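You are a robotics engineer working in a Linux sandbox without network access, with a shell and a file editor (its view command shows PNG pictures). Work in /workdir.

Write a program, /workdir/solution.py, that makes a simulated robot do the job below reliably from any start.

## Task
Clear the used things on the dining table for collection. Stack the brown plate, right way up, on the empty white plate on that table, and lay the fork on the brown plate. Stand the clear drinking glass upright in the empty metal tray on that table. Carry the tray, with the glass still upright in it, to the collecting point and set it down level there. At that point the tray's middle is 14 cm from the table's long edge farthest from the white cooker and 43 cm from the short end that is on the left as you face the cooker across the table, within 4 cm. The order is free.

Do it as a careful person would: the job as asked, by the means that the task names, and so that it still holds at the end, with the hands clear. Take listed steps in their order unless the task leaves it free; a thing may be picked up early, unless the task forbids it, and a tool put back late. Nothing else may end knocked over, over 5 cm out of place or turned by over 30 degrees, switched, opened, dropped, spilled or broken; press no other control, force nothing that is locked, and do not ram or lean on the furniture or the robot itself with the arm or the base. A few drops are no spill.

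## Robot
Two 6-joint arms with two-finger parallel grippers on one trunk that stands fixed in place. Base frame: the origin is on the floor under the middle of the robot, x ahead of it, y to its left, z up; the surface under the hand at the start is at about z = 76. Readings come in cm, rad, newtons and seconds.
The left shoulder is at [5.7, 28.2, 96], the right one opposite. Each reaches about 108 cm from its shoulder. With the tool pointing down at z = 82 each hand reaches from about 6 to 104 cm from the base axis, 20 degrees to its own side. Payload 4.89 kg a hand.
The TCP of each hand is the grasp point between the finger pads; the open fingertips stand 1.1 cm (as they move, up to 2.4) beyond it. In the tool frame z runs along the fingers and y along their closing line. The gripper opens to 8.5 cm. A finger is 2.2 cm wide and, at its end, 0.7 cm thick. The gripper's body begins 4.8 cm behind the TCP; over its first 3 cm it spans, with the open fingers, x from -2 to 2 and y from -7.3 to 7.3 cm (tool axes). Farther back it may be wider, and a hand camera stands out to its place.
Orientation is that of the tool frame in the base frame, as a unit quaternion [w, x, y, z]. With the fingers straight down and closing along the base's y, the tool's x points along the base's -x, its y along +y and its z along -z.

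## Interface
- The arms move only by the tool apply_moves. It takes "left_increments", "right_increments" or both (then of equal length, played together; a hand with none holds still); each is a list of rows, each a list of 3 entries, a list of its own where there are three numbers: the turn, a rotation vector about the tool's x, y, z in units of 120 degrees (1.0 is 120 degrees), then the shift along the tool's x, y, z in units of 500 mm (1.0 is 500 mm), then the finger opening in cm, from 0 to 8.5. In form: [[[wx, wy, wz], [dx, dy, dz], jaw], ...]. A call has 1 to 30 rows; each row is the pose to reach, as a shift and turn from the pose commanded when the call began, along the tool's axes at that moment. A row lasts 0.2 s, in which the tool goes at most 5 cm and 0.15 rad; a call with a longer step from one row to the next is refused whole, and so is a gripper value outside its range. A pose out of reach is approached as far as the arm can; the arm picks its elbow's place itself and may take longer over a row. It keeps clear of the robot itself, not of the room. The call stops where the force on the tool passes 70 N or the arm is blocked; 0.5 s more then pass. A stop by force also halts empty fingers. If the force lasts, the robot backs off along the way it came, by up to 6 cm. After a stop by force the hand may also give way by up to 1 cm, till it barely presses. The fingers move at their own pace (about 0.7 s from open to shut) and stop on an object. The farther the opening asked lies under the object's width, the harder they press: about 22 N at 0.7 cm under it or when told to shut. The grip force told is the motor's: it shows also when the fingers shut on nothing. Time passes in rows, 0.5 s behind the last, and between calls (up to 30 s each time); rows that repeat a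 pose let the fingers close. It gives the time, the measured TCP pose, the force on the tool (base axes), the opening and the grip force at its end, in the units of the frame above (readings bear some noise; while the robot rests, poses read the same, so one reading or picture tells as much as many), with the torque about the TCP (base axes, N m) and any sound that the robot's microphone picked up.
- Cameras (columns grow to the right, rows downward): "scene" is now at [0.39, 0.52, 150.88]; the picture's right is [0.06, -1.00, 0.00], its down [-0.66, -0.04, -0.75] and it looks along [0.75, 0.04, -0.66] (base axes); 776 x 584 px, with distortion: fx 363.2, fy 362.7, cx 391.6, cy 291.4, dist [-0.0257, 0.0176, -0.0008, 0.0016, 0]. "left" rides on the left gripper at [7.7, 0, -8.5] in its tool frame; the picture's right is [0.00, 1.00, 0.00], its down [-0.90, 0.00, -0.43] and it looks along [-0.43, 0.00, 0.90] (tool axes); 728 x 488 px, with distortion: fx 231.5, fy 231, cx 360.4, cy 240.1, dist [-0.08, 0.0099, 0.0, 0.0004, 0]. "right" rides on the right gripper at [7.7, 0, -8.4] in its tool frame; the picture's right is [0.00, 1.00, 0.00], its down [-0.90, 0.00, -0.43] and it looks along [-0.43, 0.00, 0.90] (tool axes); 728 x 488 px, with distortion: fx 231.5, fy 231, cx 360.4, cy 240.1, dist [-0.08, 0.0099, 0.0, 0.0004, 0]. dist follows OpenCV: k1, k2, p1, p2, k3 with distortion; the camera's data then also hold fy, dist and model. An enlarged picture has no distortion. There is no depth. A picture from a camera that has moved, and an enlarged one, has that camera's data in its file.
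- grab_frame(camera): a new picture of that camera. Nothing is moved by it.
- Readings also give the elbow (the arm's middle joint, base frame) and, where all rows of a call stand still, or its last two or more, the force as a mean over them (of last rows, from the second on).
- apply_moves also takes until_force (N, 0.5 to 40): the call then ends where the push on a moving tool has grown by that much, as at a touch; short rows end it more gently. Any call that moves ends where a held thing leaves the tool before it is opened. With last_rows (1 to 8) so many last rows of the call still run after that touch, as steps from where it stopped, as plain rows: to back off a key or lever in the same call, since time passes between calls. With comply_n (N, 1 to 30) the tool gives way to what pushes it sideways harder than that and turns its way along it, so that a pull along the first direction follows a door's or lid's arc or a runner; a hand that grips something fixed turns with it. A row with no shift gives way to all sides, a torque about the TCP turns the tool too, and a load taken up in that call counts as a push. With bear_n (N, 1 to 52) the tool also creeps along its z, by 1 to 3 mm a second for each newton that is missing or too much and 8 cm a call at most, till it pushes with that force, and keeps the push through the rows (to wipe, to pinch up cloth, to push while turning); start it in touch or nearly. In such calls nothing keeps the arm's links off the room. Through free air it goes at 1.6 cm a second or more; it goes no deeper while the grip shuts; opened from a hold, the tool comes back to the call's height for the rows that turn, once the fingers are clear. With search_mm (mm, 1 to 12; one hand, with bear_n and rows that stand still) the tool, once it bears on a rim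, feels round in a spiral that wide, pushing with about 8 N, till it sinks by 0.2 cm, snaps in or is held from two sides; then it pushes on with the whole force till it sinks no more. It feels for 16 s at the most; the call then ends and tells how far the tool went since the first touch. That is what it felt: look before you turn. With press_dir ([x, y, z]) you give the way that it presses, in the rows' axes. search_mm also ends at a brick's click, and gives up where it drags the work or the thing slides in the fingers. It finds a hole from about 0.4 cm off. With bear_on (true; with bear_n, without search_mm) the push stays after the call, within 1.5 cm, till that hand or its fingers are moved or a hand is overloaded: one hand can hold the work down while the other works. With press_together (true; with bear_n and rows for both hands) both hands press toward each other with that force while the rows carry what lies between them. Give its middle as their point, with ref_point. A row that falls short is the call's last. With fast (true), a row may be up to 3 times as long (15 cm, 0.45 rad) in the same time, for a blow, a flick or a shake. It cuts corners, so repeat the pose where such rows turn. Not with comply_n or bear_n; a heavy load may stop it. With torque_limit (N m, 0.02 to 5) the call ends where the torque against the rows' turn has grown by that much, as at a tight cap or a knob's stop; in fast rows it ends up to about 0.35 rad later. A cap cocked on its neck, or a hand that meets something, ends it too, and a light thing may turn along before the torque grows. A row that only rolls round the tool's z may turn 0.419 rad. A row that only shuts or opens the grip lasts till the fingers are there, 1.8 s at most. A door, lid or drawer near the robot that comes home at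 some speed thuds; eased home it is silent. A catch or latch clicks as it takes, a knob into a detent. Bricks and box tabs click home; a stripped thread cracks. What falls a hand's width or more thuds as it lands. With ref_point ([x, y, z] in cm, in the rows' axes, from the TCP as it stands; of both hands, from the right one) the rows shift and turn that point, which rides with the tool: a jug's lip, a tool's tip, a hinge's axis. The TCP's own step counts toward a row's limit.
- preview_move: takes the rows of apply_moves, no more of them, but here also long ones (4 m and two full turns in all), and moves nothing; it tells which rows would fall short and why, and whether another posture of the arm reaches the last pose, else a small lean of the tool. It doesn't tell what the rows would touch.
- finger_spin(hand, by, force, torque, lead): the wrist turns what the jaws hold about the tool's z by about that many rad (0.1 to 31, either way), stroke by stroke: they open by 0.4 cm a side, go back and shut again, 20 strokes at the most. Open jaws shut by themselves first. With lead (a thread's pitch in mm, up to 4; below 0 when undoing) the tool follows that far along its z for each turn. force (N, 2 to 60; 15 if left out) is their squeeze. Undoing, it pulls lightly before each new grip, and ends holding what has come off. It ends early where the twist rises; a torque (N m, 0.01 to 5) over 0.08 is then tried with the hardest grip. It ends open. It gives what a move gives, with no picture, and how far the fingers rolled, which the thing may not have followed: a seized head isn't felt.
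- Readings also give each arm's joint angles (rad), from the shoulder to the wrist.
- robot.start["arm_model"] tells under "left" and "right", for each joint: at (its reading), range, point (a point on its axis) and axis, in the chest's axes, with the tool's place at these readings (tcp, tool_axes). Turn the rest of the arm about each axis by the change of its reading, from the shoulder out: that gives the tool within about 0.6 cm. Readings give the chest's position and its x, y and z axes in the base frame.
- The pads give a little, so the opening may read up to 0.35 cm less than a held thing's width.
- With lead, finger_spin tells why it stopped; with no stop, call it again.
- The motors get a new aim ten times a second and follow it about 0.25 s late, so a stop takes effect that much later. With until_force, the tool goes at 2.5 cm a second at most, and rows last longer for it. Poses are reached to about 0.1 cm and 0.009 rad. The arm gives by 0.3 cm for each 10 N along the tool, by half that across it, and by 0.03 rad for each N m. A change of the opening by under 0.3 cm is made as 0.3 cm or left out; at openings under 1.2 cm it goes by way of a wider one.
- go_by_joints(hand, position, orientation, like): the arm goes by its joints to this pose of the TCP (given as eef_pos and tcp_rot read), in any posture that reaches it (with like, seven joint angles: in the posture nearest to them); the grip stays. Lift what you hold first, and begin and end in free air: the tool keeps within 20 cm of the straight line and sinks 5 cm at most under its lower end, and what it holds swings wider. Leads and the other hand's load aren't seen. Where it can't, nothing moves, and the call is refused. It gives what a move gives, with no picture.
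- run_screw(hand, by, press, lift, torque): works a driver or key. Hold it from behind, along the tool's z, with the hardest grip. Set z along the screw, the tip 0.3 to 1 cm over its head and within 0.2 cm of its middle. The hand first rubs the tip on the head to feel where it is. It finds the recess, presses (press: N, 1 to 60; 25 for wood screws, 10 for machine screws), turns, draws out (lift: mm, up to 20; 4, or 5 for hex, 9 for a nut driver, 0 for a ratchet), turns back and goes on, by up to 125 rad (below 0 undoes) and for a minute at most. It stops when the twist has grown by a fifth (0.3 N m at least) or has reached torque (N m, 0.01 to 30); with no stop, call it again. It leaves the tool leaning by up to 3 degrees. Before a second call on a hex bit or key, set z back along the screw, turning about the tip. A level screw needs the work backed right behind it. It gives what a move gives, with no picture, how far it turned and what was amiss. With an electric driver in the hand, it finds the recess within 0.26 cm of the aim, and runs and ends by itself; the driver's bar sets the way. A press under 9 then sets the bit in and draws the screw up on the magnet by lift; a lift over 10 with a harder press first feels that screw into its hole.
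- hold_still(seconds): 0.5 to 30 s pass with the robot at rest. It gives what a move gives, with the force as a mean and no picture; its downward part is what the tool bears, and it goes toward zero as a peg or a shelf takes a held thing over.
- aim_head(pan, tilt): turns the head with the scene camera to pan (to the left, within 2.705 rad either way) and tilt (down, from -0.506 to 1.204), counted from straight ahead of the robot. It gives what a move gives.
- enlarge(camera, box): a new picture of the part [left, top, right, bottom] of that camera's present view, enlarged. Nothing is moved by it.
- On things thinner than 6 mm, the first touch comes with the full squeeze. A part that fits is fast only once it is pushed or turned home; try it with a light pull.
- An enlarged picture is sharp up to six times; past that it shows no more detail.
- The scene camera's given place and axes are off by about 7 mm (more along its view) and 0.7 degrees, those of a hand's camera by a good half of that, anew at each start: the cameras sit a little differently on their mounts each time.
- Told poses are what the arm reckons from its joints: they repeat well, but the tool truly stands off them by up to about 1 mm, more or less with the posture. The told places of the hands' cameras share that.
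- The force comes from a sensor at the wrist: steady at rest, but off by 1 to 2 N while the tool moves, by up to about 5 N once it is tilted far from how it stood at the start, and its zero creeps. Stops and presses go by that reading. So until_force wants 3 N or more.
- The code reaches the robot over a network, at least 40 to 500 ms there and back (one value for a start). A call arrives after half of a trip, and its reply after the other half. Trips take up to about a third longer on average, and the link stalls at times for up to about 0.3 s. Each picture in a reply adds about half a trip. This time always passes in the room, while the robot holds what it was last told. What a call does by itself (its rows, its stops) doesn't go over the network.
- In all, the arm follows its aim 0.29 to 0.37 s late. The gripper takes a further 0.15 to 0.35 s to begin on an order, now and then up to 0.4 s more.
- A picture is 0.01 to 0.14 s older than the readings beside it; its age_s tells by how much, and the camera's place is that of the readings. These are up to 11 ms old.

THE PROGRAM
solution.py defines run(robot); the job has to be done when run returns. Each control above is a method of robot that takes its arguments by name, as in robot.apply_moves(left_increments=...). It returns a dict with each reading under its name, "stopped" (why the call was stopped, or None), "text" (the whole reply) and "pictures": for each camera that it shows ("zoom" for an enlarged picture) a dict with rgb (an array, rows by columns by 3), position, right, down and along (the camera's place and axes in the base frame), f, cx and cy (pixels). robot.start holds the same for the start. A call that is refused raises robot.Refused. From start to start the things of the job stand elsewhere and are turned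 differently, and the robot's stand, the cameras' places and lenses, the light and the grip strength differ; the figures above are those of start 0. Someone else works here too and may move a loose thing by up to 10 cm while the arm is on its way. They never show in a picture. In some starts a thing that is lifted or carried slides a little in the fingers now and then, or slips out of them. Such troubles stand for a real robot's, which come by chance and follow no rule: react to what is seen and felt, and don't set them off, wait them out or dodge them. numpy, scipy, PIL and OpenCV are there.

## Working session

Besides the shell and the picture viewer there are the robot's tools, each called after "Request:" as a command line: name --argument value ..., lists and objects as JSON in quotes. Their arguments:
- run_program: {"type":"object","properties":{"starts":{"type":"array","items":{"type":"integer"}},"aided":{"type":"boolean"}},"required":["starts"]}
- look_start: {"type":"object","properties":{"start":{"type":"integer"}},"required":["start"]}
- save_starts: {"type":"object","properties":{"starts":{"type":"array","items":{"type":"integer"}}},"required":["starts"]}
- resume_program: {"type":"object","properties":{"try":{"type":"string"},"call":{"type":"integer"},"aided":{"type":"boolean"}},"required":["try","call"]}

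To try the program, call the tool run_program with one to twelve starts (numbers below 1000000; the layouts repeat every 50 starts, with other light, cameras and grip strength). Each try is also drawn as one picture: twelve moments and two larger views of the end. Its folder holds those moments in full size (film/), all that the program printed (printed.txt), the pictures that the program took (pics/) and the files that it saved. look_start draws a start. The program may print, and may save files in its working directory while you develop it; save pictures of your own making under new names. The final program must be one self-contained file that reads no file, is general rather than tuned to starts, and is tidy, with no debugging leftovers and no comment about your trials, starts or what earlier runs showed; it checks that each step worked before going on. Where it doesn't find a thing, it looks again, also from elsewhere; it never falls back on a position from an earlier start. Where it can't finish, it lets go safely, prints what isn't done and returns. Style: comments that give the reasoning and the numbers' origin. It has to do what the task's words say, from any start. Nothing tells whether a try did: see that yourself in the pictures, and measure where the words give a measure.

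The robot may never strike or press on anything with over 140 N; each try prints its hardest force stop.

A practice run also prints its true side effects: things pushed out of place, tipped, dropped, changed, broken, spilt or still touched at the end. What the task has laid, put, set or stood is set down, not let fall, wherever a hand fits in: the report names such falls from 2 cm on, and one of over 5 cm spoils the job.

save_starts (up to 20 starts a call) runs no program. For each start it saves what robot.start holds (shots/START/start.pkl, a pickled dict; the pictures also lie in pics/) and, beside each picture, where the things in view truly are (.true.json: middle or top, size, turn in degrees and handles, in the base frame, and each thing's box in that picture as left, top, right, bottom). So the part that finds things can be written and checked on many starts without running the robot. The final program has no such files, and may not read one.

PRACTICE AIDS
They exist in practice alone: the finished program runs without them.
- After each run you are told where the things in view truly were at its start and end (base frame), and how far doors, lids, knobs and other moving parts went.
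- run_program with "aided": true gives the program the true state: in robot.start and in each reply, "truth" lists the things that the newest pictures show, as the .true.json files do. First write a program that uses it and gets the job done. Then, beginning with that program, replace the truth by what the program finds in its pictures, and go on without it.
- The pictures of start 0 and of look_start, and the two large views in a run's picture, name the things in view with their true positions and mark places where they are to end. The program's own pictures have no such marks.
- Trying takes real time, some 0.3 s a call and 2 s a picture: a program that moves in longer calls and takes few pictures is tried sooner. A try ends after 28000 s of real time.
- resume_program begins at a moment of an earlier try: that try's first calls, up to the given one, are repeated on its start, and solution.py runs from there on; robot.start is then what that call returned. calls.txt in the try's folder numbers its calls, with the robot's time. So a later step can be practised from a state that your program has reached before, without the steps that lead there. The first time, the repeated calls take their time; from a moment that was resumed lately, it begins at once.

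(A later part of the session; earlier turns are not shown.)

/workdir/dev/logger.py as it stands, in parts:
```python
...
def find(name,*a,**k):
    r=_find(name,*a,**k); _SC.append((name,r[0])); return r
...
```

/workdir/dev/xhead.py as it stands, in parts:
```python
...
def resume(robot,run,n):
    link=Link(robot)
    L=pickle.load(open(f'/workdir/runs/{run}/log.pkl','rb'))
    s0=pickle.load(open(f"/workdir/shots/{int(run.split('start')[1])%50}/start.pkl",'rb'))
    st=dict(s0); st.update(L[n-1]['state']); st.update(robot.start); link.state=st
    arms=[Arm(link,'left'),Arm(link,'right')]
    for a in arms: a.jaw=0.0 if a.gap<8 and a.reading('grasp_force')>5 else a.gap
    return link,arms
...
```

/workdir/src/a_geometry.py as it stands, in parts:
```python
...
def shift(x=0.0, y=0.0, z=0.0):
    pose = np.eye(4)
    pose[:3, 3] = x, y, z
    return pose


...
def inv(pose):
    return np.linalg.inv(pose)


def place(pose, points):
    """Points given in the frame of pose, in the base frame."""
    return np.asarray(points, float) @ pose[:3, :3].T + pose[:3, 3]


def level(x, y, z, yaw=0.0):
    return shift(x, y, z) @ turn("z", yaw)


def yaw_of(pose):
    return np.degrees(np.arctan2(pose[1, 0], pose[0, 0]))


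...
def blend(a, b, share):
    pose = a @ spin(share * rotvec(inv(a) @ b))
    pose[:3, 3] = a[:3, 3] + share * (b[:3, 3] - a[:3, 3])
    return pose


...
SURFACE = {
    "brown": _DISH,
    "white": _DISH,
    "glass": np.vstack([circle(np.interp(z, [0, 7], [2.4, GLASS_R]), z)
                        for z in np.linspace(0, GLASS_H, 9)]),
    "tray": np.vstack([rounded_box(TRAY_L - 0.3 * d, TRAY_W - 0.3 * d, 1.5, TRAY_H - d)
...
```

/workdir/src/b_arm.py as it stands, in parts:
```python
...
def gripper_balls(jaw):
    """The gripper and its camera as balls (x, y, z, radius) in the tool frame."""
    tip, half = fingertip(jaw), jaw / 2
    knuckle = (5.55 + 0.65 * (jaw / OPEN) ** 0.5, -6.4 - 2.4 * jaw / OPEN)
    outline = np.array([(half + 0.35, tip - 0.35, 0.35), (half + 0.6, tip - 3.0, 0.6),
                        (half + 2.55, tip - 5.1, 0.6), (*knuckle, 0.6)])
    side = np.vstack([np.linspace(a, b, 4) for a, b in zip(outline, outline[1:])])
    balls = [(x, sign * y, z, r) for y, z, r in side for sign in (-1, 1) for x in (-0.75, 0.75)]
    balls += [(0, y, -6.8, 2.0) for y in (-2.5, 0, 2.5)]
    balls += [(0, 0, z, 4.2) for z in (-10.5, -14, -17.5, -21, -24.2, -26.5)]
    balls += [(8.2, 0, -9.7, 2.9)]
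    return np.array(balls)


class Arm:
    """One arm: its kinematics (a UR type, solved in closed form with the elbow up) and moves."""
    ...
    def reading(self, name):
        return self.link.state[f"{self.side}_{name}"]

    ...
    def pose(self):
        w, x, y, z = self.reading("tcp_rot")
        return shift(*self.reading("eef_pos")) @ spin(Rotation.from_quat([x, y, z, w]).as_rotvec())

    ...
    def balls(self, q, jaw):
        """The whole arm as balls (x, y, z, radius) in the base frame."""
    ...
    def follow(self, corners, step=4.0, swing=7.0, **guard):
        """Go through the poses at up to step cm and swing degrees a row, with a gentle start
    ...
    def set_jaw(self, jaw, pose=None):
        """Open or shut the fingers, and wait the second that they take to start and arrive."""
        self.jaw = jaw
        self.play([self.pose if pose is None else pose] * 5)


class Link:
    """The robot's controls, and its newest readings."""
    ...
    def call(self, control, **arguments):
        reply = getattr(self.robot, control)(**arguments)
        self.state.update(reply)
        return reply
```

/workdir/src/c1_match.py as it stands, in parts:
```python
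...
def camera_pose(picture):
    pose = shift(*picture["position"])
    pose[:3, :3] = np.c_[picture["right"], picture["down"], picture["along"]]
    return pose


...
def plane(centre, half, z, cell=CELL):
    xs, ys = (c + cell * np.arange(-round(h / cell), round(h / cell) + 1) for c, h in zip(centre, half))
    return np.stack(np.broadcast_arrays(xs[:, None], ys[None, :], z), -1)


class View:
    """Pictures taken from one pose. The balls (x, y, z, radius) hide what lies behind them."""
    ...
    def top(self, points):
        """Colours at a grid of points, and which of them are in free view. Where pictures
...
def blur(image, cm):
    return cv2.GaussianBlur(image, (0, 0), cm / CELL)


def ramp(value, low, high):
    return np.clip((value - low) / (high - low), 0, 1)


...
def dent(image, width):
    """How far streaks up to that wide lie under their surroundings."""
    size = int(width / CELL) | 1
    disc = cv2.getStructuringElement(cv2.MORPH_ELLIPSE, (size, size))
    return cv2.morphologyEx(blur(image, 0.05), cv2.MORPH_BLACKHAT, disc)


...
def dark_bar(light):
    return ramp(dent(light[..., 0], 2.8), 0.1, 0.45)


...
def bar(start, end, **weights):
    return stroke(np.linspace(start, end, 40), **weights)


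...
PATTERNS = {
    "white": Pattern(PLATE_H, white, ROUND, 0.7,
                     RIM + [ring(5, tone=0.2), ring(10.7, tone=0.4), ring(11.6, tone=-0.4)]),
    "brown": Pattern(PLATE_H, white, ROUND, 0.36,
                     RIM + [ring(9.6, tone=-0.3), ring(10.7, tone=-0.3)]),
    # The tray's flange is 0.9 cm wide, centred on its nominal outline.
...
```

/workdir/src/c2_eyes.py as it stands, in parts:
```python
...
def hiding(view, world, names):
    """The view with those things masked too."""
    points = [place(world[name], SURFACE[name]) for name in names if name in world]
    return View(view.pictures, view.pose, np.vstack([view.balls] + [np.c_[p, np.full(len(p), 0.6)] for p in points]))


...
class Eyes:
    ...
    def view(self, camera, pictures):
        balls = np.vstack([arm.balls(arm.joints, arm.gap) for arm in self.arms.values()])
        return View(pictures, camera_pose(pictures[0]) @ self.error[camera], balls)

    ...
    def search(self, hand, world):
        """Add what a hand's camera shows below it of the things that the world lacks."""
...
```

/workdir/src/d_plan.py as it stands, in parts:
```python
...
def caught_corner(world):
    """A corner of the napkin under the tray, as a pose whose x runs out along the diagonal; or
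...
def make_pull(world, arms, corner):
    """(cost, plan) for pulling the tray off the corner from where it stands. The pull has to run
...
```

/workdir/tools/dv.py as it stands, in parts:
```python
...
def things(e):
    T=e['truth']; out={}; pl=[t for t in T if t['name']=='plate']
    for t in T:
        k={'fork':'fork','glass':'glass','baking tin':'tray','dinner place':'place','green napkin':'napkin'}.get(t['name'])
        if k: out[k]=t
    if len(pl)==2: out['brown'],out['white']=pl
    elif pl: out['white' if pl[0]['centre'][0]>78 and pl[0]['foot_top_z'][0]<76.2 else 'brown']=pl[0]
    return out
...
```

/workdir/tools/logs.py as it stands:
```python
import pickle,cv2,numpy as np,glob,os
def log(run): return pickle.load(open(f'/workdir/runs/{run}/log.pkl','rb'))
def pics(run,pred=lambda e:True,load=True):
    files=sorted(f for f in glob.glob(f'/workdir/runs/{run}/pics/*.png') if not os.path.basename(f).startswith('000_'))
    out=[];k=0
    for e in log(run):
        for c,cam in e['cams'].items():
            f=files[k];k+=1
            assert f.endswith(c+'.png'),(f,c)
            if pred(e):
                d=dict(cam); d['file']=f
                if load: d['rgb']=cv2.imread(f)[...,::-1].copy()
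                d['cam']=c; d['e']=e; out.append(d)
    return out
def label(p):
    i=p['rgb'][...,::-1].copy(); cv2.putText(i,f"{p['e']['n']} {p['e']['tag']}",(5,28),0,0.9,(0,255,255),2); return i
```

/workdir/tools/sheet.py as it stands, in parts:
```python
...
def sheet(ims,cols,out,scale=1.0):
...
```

```bash
cd /workdir && cat > dev/g1.py <<'EOF'
def run(robot):
    link,arms=resume(robot,'031_start205',209); L,R=arms
    near=R.pose; tcp=near@shift(z=5.5); g=level(61.6,8.2,76)
    tcp=shift(z=1.9-DEPTH)@tcp
    R.follow([tcp@shift(z=-4),tcp],step=0.5,until_force=6); print('short',np.round((R.pose-tcp)[:3,3],2))
    R.set_jaw(0.0); print('gap',R.gap,R.reading('force'))
    hold=inv(g)@R.pose
    def see(tag):
        r=link.call('grab_frame',camera='right'); t=[t for t in r['truth'] if t['name']=='glass'][0]
        c=place(R.pose@inv(hold),(0,0,4.7)); print(tag,round(link.state['clock'],1),np.round(t['centre']-c,1),'h',round(t['foot_top_z'][1]-t['foot_top_z'][0],1),R.gap,(link.state['stopped'] or '')[:40])
    up=shift(z=H)@R.pose
    R.follow([up],step=1.2); see('up')
    for k in range(N):
        ok=R.follow([shift(0,22*((k+1)%2))@up],step=2.2); see(k)
        if not R.holding: break
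DEPTH=3.5; H=7; N=8
EOF
cat src/a_geometry.py src/b_arm.py dev/xhead.py dev/g1.py > solution.py
```

```text
(no output)
```

Request:
resume_program --try "031_start205" --call 209 --aided true

```text
start 205: the program ran to its end; ended at 549 s after 6 calls; force stops 0; side effects: napkin was pushed out of place; picture: runs/032_start205/film.png
truly, at the start (base frame, cm): plate middle [60.0, 11.0, 77.4], turned -90.0 degrees; plate middle [86.0, 21.0, 77.4], turned -90.0 degrees; fork middle [64.5, -12.6, 76.4], turned 94.0 degrees; glass middle [75.1, -9.8, 80.7], turned -143.0 degrees; baking tin middle [63.0, -34.1, 78.3], turned -175.0 degrees; dinner place top [65.0, 25.0, 76.0], turned -90.0 degrees; mug middle [85.8, 37.5, 80.6], turned -60.0 degrees
truly, at the end (base frame, cm): plate middle [86.1, 21.0, 78.3], turned -60.0 degrees; plate middle [86.0, 21.0, 77.4], turned -90.0 degrees; fork middle [84.8, 21.0, 79.3], turned 105.0 degrees; glass middle [62.1, 9.3, 80.7], turned -140.0 degrees; baking tin middle [83.1, -14.4, 78.2], turned -107.0 degrees; dinner place top [65.0, 25.0, 76.0], turned -90.0 degrees; mug middle [85.8, 37.5, 80.6], turned -60.0 degrees
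truly, parts that move: egg box lid turns from 0 (shut) to 150 (open) degrees: -0 at the start, -0 to -0 on the way, -0 at the end
short [-0.06  0.02  0.01]
gap 6.76 [-2.2, -1.9, 3.5]
up 545.8 [ 0.5  1.1 -6.7] h 9.5 5.71 
0 549.3 [  0.5 -20.9  -7. ] h 9.5 0.0
```

```bash
cd /workdir && python3 - <<'EOF'
import sys,glob,re,pickle; sys.path.insert(0,'/workdir/tools')
from dv import *
for f in sorted(glob.glob('/workdir/runs/0[01]*/log.pkl')):
    run=f.split('/')[-2]; L=log(run)
    for k,e in enumerate(L):
        if e.get('stopped') and 'left the tool' in e['stopped']:
            side='left' if 'left hand' in e['stopped'] else 'right'
            print(run)
            for x in L[max(k-6,0):k+3]:
                s=x['state']; t=things(x) if x['cams'] and 'truth' in x else {}
                print('  ',x['n'],x['control'][:5],x['tag'],list(x['kw'].values()) if x['control']=='apply_moves' else '',round(s['clock'],1),np.round(s[side+'_eef_pos'],1),s[side+'_finger_gap'],(x.get('stopped') or '')[:20],{k:(t[k]['centre']) for k in('glass','tray','brown') if k in t})
EOF
ls runs/010_start7; tail -3 runs/010_start*/printed.txt | head -60
```

```text
010_start2
   67 apply fork:near [1, 6] 89.9 [79.1 -0.2 81.5] 2.94  {}
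   68 apply fork:near [9, 6] 92.5 [79.  -0.1 78.5] 2.94  {}
   69 apply fork:near [5] 94.8 [79.  -0.1 78.5] 1.4  {}
   70 apply fork:near [5] 96.7 [79.1 -0.1 81. ] 1.4  {}
   71 enlar fork:lifted  96.7 [79.1 -0.1 81. ] 1.4  {'glass': [69.5, -28.6, 81.2], 'tray': [69.4, -28.6, 78.3], 'brown': [91.0, 26.3, 78.3]}
   72 grab_ fork:lifted  96.7 [79.1 -0.1 81. ] 1.4  {'glass': [69.5, -28.6, 81.2], 'tray': [69.4, -28.6, 78.3], 'brown': [91.0, 26.3, 78.3]}
   73 apply fork:lifted [9] 99.7 [84.9 11.3 83.2] 0.0 stopped in row 9 (le {}
   74 enlar fork:way0  99.7 [84.9 11.3 83.2] 0.0  {'glass': [69.5, -28.6, 81.2], 'tray': [69.4, -28.6, 78.3], 'brown': [91.0, 26.3, 78.3]}
   75 grab_ fork:way0  99.7 [84.9 11.3 83.2] 0.0  {'glass': [69.5, -28.6, 81.2], 'tray': [69.4, -28.6, 78.3], 'brown': [91.0, 26.3, 78.3]}
010_start7
   64 grab_ fork:hover  83.6 [64.8 -8.7 89.2] 8.53  {'glass': [58.8, -31.5, 81.2], 'tray': [58.9, -31.5, 78.3], 'brown': [85.7, 21.4, 78.3]}
   65 apply fork:hover [5] 86.2 [64.6 -8.7 82.6] 2.95  {}
   66 grab_ fork:near  86.2 [64.6 -8.7 82.6] 2.95  {'glass': [58.8, -31.5, 81.2], 'tray': [58.9, -31.5, 78.3], 'brown': [85.7, 21.4, 78.3]}
   67 apply fork:near [4, 6] 87.9 [64.5 -8.8 81.5] 2.95  {}
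   68 apply fork:near [9, 6] 90.5 [64.5 -8.7 78.5] 2.95  {}
   69 apply fork:near [5] 92.7 [64.5 -8.7 78.5] 1.4  {}
   70 apply fork:near [5] 94.4 [64.6 -8.7 81. ] 0.0 stopped in row 5 (le {}
   71 enlar fork:lifted  94.4 [64.6 -8.7 81. ] 0.0  {'glass': [58.8, -31.5, 81.2], 'tray': [58.9, -31.5, 78.3], 'brown': [85.7, 21.4, 78.3]}
   72 grab_ fork:lifted  94.4 [64.6 -8.7 81. ] 0.0  {'glass': [58.8, -31.5, 81.2], 'tray': [58.9, -31.5, 78.3], 'brown': [85.7, 21.4, 78.3]}
calls.txt
film
film.png
log.pkl
notes.txt
pics
printed.txt
solution.pytail: option used in invalid context -- 3
```

```bash
cd /workdir && for r in runs/031_*; do echo $r $(stat -c '%y' $r/solution.py $r/log.pkl $r/film.png | cut -c12-19) $(ls $r/pics/*.png | wc -l) $(wc -l < $r/calls.txt) $(tail -1 $r/calls.txt); done; stat -c '%y %n' runs/031_start203/pics/*.png | cut -c12-22,36- | head -40; nproc
```

```text
runs/031_start201 01:47:44 02:43:33 00:00:00 161 479 479 1362.4 s enlarge
runs/031_start202 01:47:43 02:08:49 00:00:00 66 179 179 471.0 s enlarge
runs/031_start203 01:45:36 01:54:52 00:00:00 46 108 108 252.9 s enlarge
runs/031_start204 01:45:37 02:01:40 00:00:00 68 172 172 429.9 s enlarge
runs/031_start205 01:45:37 02:20:55 00:00:00 84 255 255 646.9 s apply_moves
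runs/031_start206 01:46:35 01:55:08 00:00:00 48 112 112 234.4 s enlarge
runs/031_start207 01:45:37 01:57:50 00:00:00 51 117 117 312.5 s enlarge
runs/031_start208 01:46:39 02:11:46 00:00:00 76 212 212 542.8 s enlarge
runs/031_start209 01:46:38 01:57:25 00:00:00 55 134 134 307.8 s enlarge
runs/031_start210 01:47:42 01:56:13 00:00:00 46 108 108 243.6 s enlarge
runs/031_start212 01:47:46 02:05:42 00:00:00 89 212 212 554.1 s enlarge
runs/031_start213 01:46:37 02:04:31 00:00:00 68 189 189 550.4 s enlarge
00:00:00.00 runs/031_start203/pics/000_left.png
00:00:00.00 runs/031_start203/pics/000_right.png
00:00:00.00 runs/031_start203/pics/000_scene.png
00:00:00.00 runs/031_start203/pics/006_left.png
00:00:00.00 runs/031_start203/pics/009_left.png
00:00:00.00 runs/031_start203/pics/011_left.png
00:00:00.00 runs/031_start203/pics/015_right.png
00:00:00.00 runs/031_start203/pics/018_right.png
00:00:00.00 runs/031_start203/pics/020_right.png
00:00:00.00 runs/031_start203/pics/023_scene.png
00:00:00.00 runs/031_start203/pics/024_zoom.png
00:00:00.00 runs/031_start203/pics/025_zoom.png
00:00:00.00 runs/031_start203/pics/026_zoom.png
00:00:00.00 runs/031_start203/pics/029_zoom.png
00:00:00.00 runs/031_start203/pics/031_scene.png
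00:00:00.00 runs/031_start203/pics/032_zoom.png
00:00:00.00 runs/031_start203/pics/033_zoom.png
00:00:00.00 runs/031_start203/pics/034_zoom.png
00:00:00.00 runs/031_start203/pics/038_zoom.png
00:00:00.00 runs/031_start203/pics/045_zoom.png
00:00:00.00 runs/031_start203/pics/047_zoom.png
00:00:00.00 runs/031_start203/pics/056_scene.png
00:00:00.00 runs/031_start203/pics/057_zoom.png
00:00:00.00 runs/031_start203/pics/058_zoom.png
00:00:00.00 runs/031_start203/pics/059_zoom.png
00:00:00.00 runs/031_start203/pics/063_zoom.png
00:00:00.00 runs/031_start203/pics/070_zoom.png
00:00:00.00 runs/031_start203/pics/071_zoom.png
00:00:00.00 runs/031_start203/pics/073_zoom.png
00:00:00.00 runs/031_start203/pics/074_zoom.png
00:00:00.00 runs/031_start203/pics/083_scene.png
00:00:00.00 runs/031_start203/pics/084_zoom.png
00:00:00.00 runs/031_start203/pics/085_zoom.png
00:00:00.00 runs/031_start203/pics/086_zoom.png
00:00:00.00 runs/031_start203/pics/090_zoom.png
00:00:00.00 runs/031_start203/pics/096_zoom.png
00:00:00.00 runs/031_start203/pics/099_zoom.png
00:00:00.00 runs/031_start203/pics/107_scene.png
00:00:00.00 runs/031_start203/pics/108_zoom.png
00:00:00.00 runs/031_start203/pics/109_zoom.png
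2
```

```bash
cd /workdir && cat > tools/rv.py <<'EOF'
"""Replay of logged views with the current source."""
import sys,glob,pickle,time; sys.path.insert(0,'/workdir/tools')
from logs import *; from sheet import sheet
exec(''.join(open(f'/workdir/src/{n}.py').read() for n in('a_geometry','b_arm','c1_match','c2_eyes','d_plan','e_job')))
class _R: pass
def link_at(run,e):
    r=_R(); r.start=pickle.load(open(f"/workdir/shots/{int(run.split('start')[1])%50}/start.pkl",'rb')); L=Link(r); A=[Arm(L,'left'),Arm(L,'right')]; L.state.update(e['state']); return L,A
def snaps(run): return pickle.load(open(f'/workdir/runs/{run}/snap.pkl','rb'))
def things(e):
    T=e['truth']; out={}; pl=[t for t in T if t['name']=='plate']
    for t in T:
        k={'fork':'fork','glass':'glass','baking tin':'tray','dinner place':'place','green napkin':'napkin'}.get(t['name'])
        if k: out[k]=t
    if len(pl)==2: out['brown'],out['white']=pl
    return out
def pose_of(t):
    if 'own_corners' in t:
        c=np.array(t['own_corners']); d=c[3]+c[2]-c[0]-c[1]; return level(*t['centre'][:2],76,np.degrees(np.arctan2(d[1],d[0])))
    return level(*t['centre'][:2],t['foot_top_z'][0],t['yaw'])
def view_of(run,ps,error=None):
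    e=ps[0]['e']; cam=e['kw']['camera']; error=error or snaps(run)[0]['error']
    for p in ps:
        if 'rgb' not in p: p['rgb']=cv2.imread(p['file'])[...,::-1].copy()
    A=link_at(run,e)[1]
    return View(ps,camera_pose(ps[0])@error[cam],np.vstack([a.balls(a.joints,a.gap) for a in A]))
def surveys(run):
    ps=pics(run,lambda e:e['tag']=='survey' and e['control']=='enlarge',load=False)
    return [ps[i:i+3] for i in range(0,len(ps),3)]
def tagged(run,tag): return pics(run,lambda e:e['tag']==tag,load=False)
def runs(pat): return sorted(r.split('/')[-1] for r in glob.glob(f'/workdir/runs/{pat}') if glob.glob(r+'/snap.pkl'))
def topimg(view,c,half,z,px=0.05):
    light,free=view.top(plane(c,(half,half),z,px)); im=np.clip(np.exp(light)-12,0,255).astype(np.uint8)[::-1,::-1,::-1].copy(); im[~free[::-1,::-1]]//=2; return im
EOF
python3 - <<'EOF'
exec(open('/workdir/tools/rv.py').read())
run='031_start212'
ims=[]
S=surveys(run); v=view_of(run,S[2]); ims.append(topimg(v,(82,0),18,76.6,0.07))
for p in tagged(run,'close:fork')[:3:2]:
    v=view_of(run,[p]); ims.append(topimg(v,(82,0),18,76.6,0.07))
run='031_start208'
S=surveys(run); v=view_of(run,S[1]); ims.append(topimg(v,(75,-6),18,76.6,0.07))
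p=tagged(run,'close:fork')[0]; v=view_of(run,[p]); ims.append(topimg(v,(75,-6),18,76.6,0.07))
run='031_start205'
S=surveys(run); v=view_of(run,S[5]); ims.append(topimg(v,(86,21),18,79.2,0.07))
sheet(ims,3,'/workdir/view/a.png')
EOF
```

```text
(no output)
```

View /workdir/view/a.png

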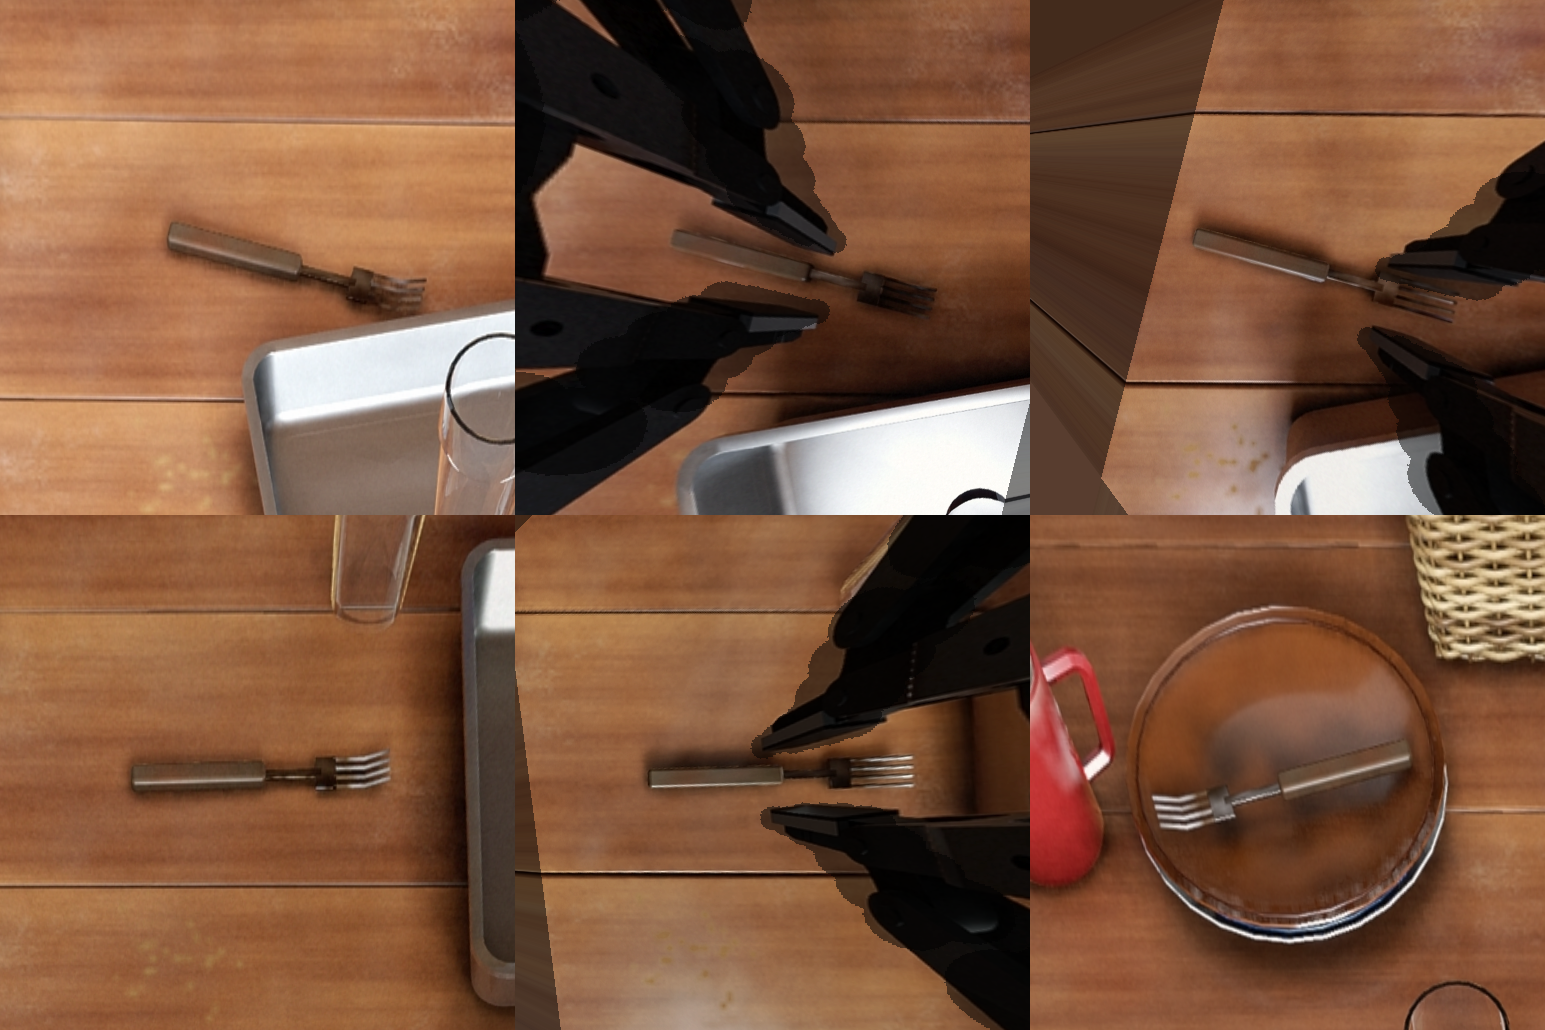

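```bash
cd /workdir && python3 - <<'EOF'
exec(open('/workdir/tools/rv.py').read())
import re,collections
E=collections.defaultdict(list)
for run in runs('03[01]_*'):
    last={}; taken=False
    for l in open(f'/workdir/runs/{run}/notes.txt'):
        if 'SURVEY' in l:
            last={m[1]:float(m[2]) for m in re.finditer(r'(\w+)\([^)]*\)e([\d.]+)',l)}; taken=False
        if 'take' in l: taken=True
        m=re.search(r'close (\w+) (None|\([^)]*\)e([\d.]+))',l)
        if m and not taken: E[m[1]].append((last.get(m[1]),float(m[3]) if m[3] else np.nan))
for k,v in E.items():
    v=np.array(v,float); print(k,len(v),'survey',np.nanpercentile(v[:,0],[50,90,100]),'close',np.nanpercentile(v[:,1],[50,90,100]),'none',np.isnan(v[:,1]).sum())
run='031_start201'; S=snaps(run); L=log(run)
for s in S:
    if s['n'] in(88,106,124,148):
        w=s['world']; c=caught_corner(w); arms=link_at(run,L[s['n']-1])[1]
        print(s['n'],np.round(c[:2,3],1),round(yaw_of(c)),'local',np.round((inv(w['tray'])@c)[:2,3],1),round(yaw_of(inv(w['tray'])@c)),make_pull(w,arms,c)[0], 'true corner',things(L[s['n']-1])['napkin']['own_corners'][3])
        if s['n']==106:
            way=w['tray']; local=inv(way)@c; depth=14+local[0,3]; goal=way@shift(depth+7)
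            for p in(blend(way,goal,.5),goal):
                P=place(p,SURFACE['tray']); print('room',{k:round(cKDTree(place(w[k],SURFACE[k]) if k!='others' else w[k]).query(P)[0].min(),1) for k in('others','white','glass','fork')})
EOF
```

```text
glass 23 survey [0.2 0.2 0.5] close [0.1 0.3 0.7] none 2
brown 14 survey [0.1  0.27 0.3 ] close [0.1  0.27 0.3 ] none 0
fork 25 survey [0.3 1.  1.1] close [ 0.3   9.16 11.8 ] none 0
tray 43 survey [0.2 0.4 0.7] close [0.2  0.48 1.1 ] none 0
napkin 12 survey [12.95 15.52 31.5 ] close [0.5 0.6 0.7] none 0
88 [ 80.6 -34.4] 51 local [ 4.9 -0.1] 46 inf true corner [80.3, -34.8, 76.6]
106 [ 83.2 -33.1] 49 local [-11.2  -4. ] -23 inf true corner [82.7, -33.3, 76.6]
room {'others': np.float64(5.4), 'white': np.float64(17.4), 'glass': np.float64(15.8), 'fork': np.float64(27.5)}
room {'others': np.float64(3.9), 'white': np.float64(12.6), 'glass': np.float64(13.9), 'fork': np.float64(22.6)}
124 [ 78.3 -29.8] 63 local [ 0.8 -6.8] 83 5.971200921699357 true corner [76.9, -30.2, 76.6]
148 [ 80.4 -26.9] 61 local [ 1.7 -4.5] 81 inf true corner [77.5, -30.2, 76.4]
```

```bash
cd /workdir && cat > tools/evf.py <<'EOF'
exec(open('/workdir/tools/rv.py').read())
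from dataclasses import replace
import os
I3={c:np.eye(4) for c in('scene','left','right')}
def samples():
    out=[]
    for run in runs('03[01]_*'):
        S=surveys(run)
        for kind,ps in (('table',S[0]),('plate',S[-1])):
            t=things(ps[0]['e']).get('fork')
            if t and (t['centre'][2]>78)==(kind=='plate'): out.append((kind,run,ps,t,None))
        for p in tagged(run,'close:fork')[:2]:
            if p['e']['kw']['camera']!='scene': out.append(('hand',run,[p],things(p['e'])['fork'],None))
    for d in sorted(glob.glob('/workdir/runs/02[78]_*/log.pkl')):
        run=d.split('/')[-2]; ps=pics(run,lambda e:e['tag']=='survey' and e['control']=='enlarge',load=False)[:3]
        if len(ps)==3: out.append(('raw',run,ps,things(ps[0]['e'])['fork'],I3))
    return out
def evaluate(pattern,S,verbose=False):
    R={}
    for kind,run,ps,t,err in S:
        v=view_of(run,ps,err); z=78.6 if kind=='plate' else 76; T=level(*t['centre'][:2],z,t['yaw']); y=int(t['yaw']); h=3.5 if kind=='raw' else 2
        r=[]
        for d in(0,180):
            PATTERNS['fork']=replace(pattern,turns=range(y+d-12,y+d+13,6)); r.append(find('fork',v,T,(h,h)))
        PATTERNS['fork']=replace(pattern,turns=range(0,360,6))
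        if kind=='plate': # same place with the fork blanked is not available: use the turned hypotheses
            PATTERNS['fork']=replace(pattern,turns=[a for a in range(y,y+360,6) if 25<(a-y)%180<155]); f=find('fork',v,T,(7,7))[0]
        else:
            P=place(r[0][1],SURFACE['fork']); tt=things(ps[0]['e']); w={k:pose_of(tt[k]) for k in('tray','glass','brown','white') if k in tt}
            v2=hiding(v,w,list(w)); v2.balls=np.vstack([v2.balls,np.c_[P,np.full(len(P),1.2)]]); f=find('fork',v2,shift(*T[:3,3]),(11,11))[0] if kind!='raw' else 0
        e=inv(T)@r[0][1]; R.setdefault(kind,[]).append((r[0][0],r[0][0]-r[1][0],f,abs(yaw_of(e)),abs(e[1,3]-2*e[1,0]),abs(e[0,3])))
        if verbose and (r[0][0]-r[1][0]<0.08 or r[0][0]<0.6 or f>0.5): print(kind,run,np.round(R[kind][-1],2))
    for k,a in R.items():
        a=np.array(a); print(f'{k:6s} n{len(a)} true min {a[:,0].min():.2f} med {np.median(a[:,0]):.2f} | flip margin min {a[:,1].min():.2f} p20 {np.percentile(a[:,1],20):.2f} | false max {a[:,2].max():.2f} | yaw max {a[:,3].max():.1f} p80 {np.percentile(a[:,3],80):.1f} | across max {a[:,4].max():.2f} along max {a[:,5].max():.2f}',flush=True)
EOF
cat > /tmp/e1.py <<'EOF'
exec(open('/workdir/tools/evf.py').read())
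S=samples(); t=time.time(); evaluate(PATTERNS['fork'],S,True); print(time.time()-t)
ims=[]
for kind,run,ps,t,err in S:
    if kind in('table','plate'):
        v=view_of(run,ps,err); T=level(*t['centre'][:2],(78.6 if kind=='plate' else 76)+0.6,t['yaw'])
        light,free=v.top(place(T,plane((0,0),(11,3),0,0.1)).transpose(1,0,2))
        im=np.clip(np.exp(light)-12,0,255).astype(np.uint8)[...,::-1]
        g=lambda a:cv2.cvtColor((a*255).astype(np.uint8),cv2.COLOR_GRAY2BGR)
        ims.append(np.hstack([im,g(dark_bar(light)),g(ramp(dent(light[...,0]-light[...,1],2.8),0.04,0.2))]))
sheet(ims,2,'/workdir/view/a.png')
EOF
python3 /tmp/e1.py
```

```text
hand 030_start0 [0.91 0.28 0.58 0.93 0.02 0.09]
table 030_start11 [0.96 0.32 0.5  0.5  0.21 0.3 ]
plate 030_start11 [ 0.61 -0.07  0.34  4.05  1.01  0.39]
hand 030_start11 [0.84 0.22 0.54 0.65 0.13 0.28]
plate 031_start201 [0.59 0.13 0.3  5.65 1.09 0.06]
hand 031_start201 [0.88 0.08 0.76 0.27 0.28 0.06]
plate 031_start202 [0.67 0.05 0.38 4.5  0.9  0.23]
hand 031_start202 [0.93 0.3  0.6  0.39 0.07 0.13]
table 031_start203 [0.71 0.15 0.51 0.64 0.21 0.1 ]
hand 031_start203 [1.05 0.18 0.56 1.35 0.54 0.21]
hand 031_start204 [1.05 0.29 0.56 1.09 0.35 0.3 ]
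plate 031_start205 [0.52 0.1  0.29 0.59 0.48 0.  ]
hand 031_start205 [0.9  0.11 0.62 0.83 0.35 0.33]
hand 031_start206 [1.03 0.11 0.61 1.58 0.38 0.19]
plate 031_start208 [0.57 0.13 0.3  6.29 0.71 0.14]
hand 031_start208 [0.83 0.1  0.63 1.41 0.36 0.01]
hand 031_start208 [0.93 0.1  0.64 1.92 0.36 0.01]
plate 031_start209 [ 0.79 -0.    0.32  4.62  0.71  0.36]
hand 031_start209 [0.91 0.25 0.51 0.51 0.01 0.1 ]
hand 031_start209 [0.87 0.22 0.52 0.24 0.04 0.09]
hand 031_start210 [0.83 0.22 0.51 0.04 0.12 0.11]
table 031_start212 [ 0.67 -0.01  0.36  0.6   0.16  0.07]
hand 031_start212 [0.63 0.15 0.78 0.86 0.33 0.56]
hand 031_start212 [0.62 0.12 0.78 0.86 0.34 0.61]
hand 031_start213 [0.82 0.23 0.69 0.43 0.1  0.04]
raw 028_start119 [0.68 0.05 0.   0.14 0.32 0.18]
raw 028_start123 [0.64 0.02 0.   4.11 0.82 1.09]
table  n14 true min 0.67 med 0.95 | flip margin min -0.01 p20 0.16 | false max 0.51 | yaw max 1.0 p80 0.6 | across max 0.30 along max 0.30
plate  n13 true min 0.52 med 0.63 | flip margin min -0.07 p20 0.06 | false max 0.45 | yaw max 8.6 p80 6.2 | across max 1.09 along max 1.14
hand   n17 true min 0.62 med 0.88 | flip margin min 0.08 p20 0.11 | false max 0.78 | yaw max 1.9 p80 1.3 | across max 0.54 along max 0.61
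raw    n14 true min 0.64 med 0.99 | flip margin min 0.02 p20 0.18 | false max 0.00 | yaw max 4.1 p80 0.7 | across max 2.65 along max 1.76
47.95139026641846
```

View /workdir/view/a.png

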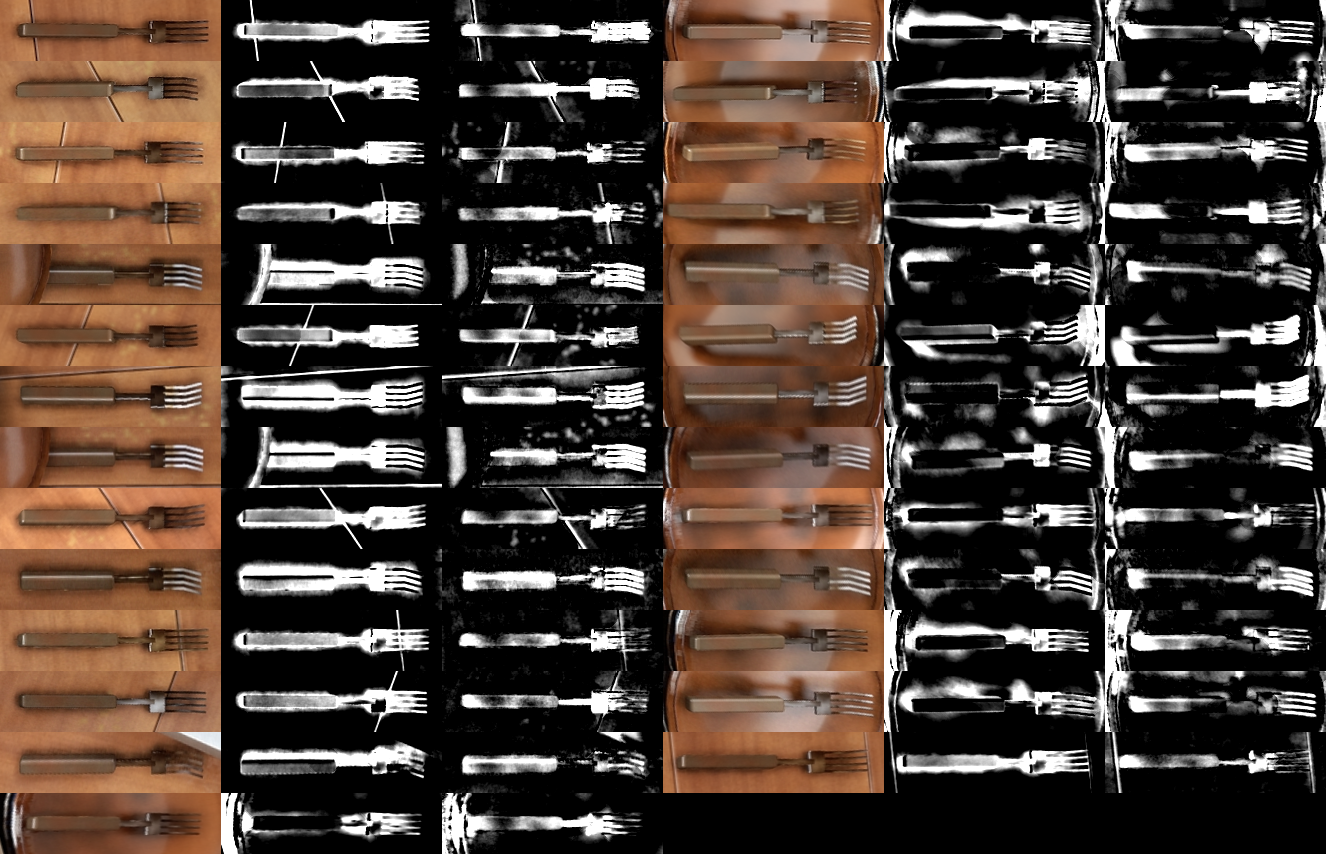

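```bash
cd /workdir && python3 - <<'EOF'
s=open('src/b_arm.py').read()
old=s[s.index('    outline = np.array([(half'):s.index('    balls = [(x, sign')]
new='''    outline = np.array([(half + 0.35, tip - 0.35, 0.35), (half + 0.6, tip - 3.0, 0.6),
                        (half + 2.55, tip - 5.1, 0.6), (*knuckle, 0.6)])
    inner_link = np.linspace((half + 0.8, tip - 3.6, 0.7), (1.4, -5.4, 0.7), 4)
    side = np.vstack([np.linspace(a, b, 4) for a, b in zip(outline, outline[1:])] + [inner_link])
'''
open('src/b_arm.py','w').write(s.replace(old,new))
EOF
cat > /tmp/e2.py <<'EOF'
exec(open('/workdir/tools/evf.py').read())
S=samples()
def greyer(lo,hi,mix=0):
    return lambda light:(1-mix)*ramp(dent(blur(light[...,0]-light[...,1],0.08),2.8),lo,hi)+mix*dark_bar(light)
def strokes(rows,ends):
    return ([bar((x0, side * y), (x1, side * y), edge=edge / 2, tone=tone / 2) for side in (-1, 1) for x0, x1, y, edge, tone in rows]
      + [bar((x, -w), (x, w), edge=e) for x,w,e in ends] + [bar((x, 0), (x * 1.15, 0), edge=-0.08, tone=-0.08) for x in (-9.8, 9.8)])
P=PATTERNS['fork']
B=strokes(((-8.8, 0.3, 0.3, 0, 0.4), (-8.8, 0.3, 0.7, 0.3, 0), (-8.8, 0.3, 1.4, -0.2, -0.4),
   (1.0, 3.6, 0.15, 0.15, 0.15), (1.0, 3.6, 0.8, -0.1, -0.15),
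   (4.2, 5.2, 0.8, 0.05, 0.15), (5.4, 8.8, 0.3, 0.1, 0.05), (5.4, 8.8, 0.9, 0.1, 0.05), (4.2, 8.8, 1.9, -0.1, -0.2)),((-9.1,.5,.05),(0.5,.6,.08),(4.0,1.0,.08)))
k=int(sys.argv[1])
V=[('old strokes grey',replace(P,tone=greyer(.02,.12))),('B grey',replace(P,tone=greyer(.02,.12),strokes=B)),('B grey.03-.16',replace(P,tone=greyer(.03,.16),strokes=B)),('B mix',replace(P,tone=greyer(.02,.12,.3),strokes=B))]
for n,p in V[k::2]: print(n); evaluate(p,S)
if k==0:
    ims=[]
    for kind,run,ps,t,err in S:
        if kind=='hand' and run[-3:] in('212','201','213'): ims.append(topimg(view_of(run,ps,err),t['centre'][:2],18,76.6,0.09))
    for run in('031_start204','031_start203'): p=tagged(run,'close:glass')[0]; ims.append(topimg(view_of(run,[p]),things(p['e'])['glass']['centre'][:2],10,85.5,0.05))
    sheet(ims,3,'/workdir/view/a.png')
EOF
python3 /tmp/e2.py 0 > /tmp/o0 & python3 /tmp/e2.py 1 > /tmp/o1; wait; cat /tmp/o0 /tmp/o1
```

```text
old strokes grey
table  n14 true min 0.70 med 0.83 | flip margin min 0.04 p20 0.18 | false max 0.60 | yaw max 2.2 p80 1.3 | across max 0.33 along max 0.34
plate  n13 true min 0.73 med 0.87 | flip margin min 0.11 p20 0.18 | false max 0.56 | yaw max 6.3 p80 1.2 | across max 0.53 along max 0.90
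hand   n17 true min 0.57 med 0.83 | flip margin min -0.00 p20 0.17 | false max 0.79 | yaw max 2.2 p80 1.2 | across max 0.35 along max 0.62
raw    n14 true min 0.72 med 0.81 | flip margin min 0.11 p20 0.16 | false max 0.00 | yaw max 3.2 p80 1.4 | across max 2.75 along max 1.77
B grey.03-.16
table  n14 true min 0.72 med 0.89 | flip margin min 0.11 p20 0.26 | false max 0.62 | yaw max 2.2 p80 1.5 | across max 0.34 along max 0.27
plate  n13 true min 0.77 med 0.93 | flip margin min 0.22 p20 0.28 | false max 0.50 | yaw max 6.1 p80 1.7 | across max 0.53 along max 0.67
hand   n17 true min 0.69 med 0.93 | flip margin min 0.23 p20 0.29 | false max 0.75 | yaw max 2.5 p80 1.3 | across max 0.35 along max 0.51
raw    n14 true min 0.83 med 0.91 | flip margin min 0.23 p20 0.27 | false max 0.00 | yaw max 3.9 p80 1.7 | across max 2.60 along max 1.74
B grey
table  n14 true min 0.77 med 0.97 | flip margin min 0.15 p20 0.27 | false max 0.70 | yaw max 2.3 p80 1.7 | across max 0.34 along max 0.27
plate  n13 true min 0.82 med 0.96 | flip margin min 0.21 p20 0.29 | false max 0.50 | yaw max 5.9 p80 1.7 | across max 0.50 along max 0.67
hand   n17 true min 0.72 med 0.99 | flip margin min 0.18 p20 0.26 | false max 0.80 | yaw max 1.9 p80 1.3 | across max 0.37 along max 0.52
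raw    n14 true min 0.85 med 0.95 | flip margin min 0.23 p20 0.29 | false max 0.00 | yaw max 3.6 p80 1.5 | across max 2.63 along max 1.74
B mix
table  n14 true min 0.70 med 0.94 | flip margin min 0.15 p20 0.17 | false max 0.57 | yaw max 2.3 p80 1.3 | across max 0.31 along max 0.26
plate  n13 true min 0.71 med 0.85 | flip margin min 0.18 p20 0.25 | false max 0.40 | yaw max 2.1 p80 1.4 | across max 0.37 along max 0.67
hand   n17 true min 0.77 med 0.96 | flip margin min 0.26 p20 0.31 | false max 0.71 | yaw max 1.8 p80 1.0 | across max 0.32 along max 0.52
raw    n14 true min 0.78 med 0.98 | flip margin min 0.24 p20 0.25 | false max 0.00 | yaw max 5.2 p80 1.4 | across max 2.67 along max 1.74
```

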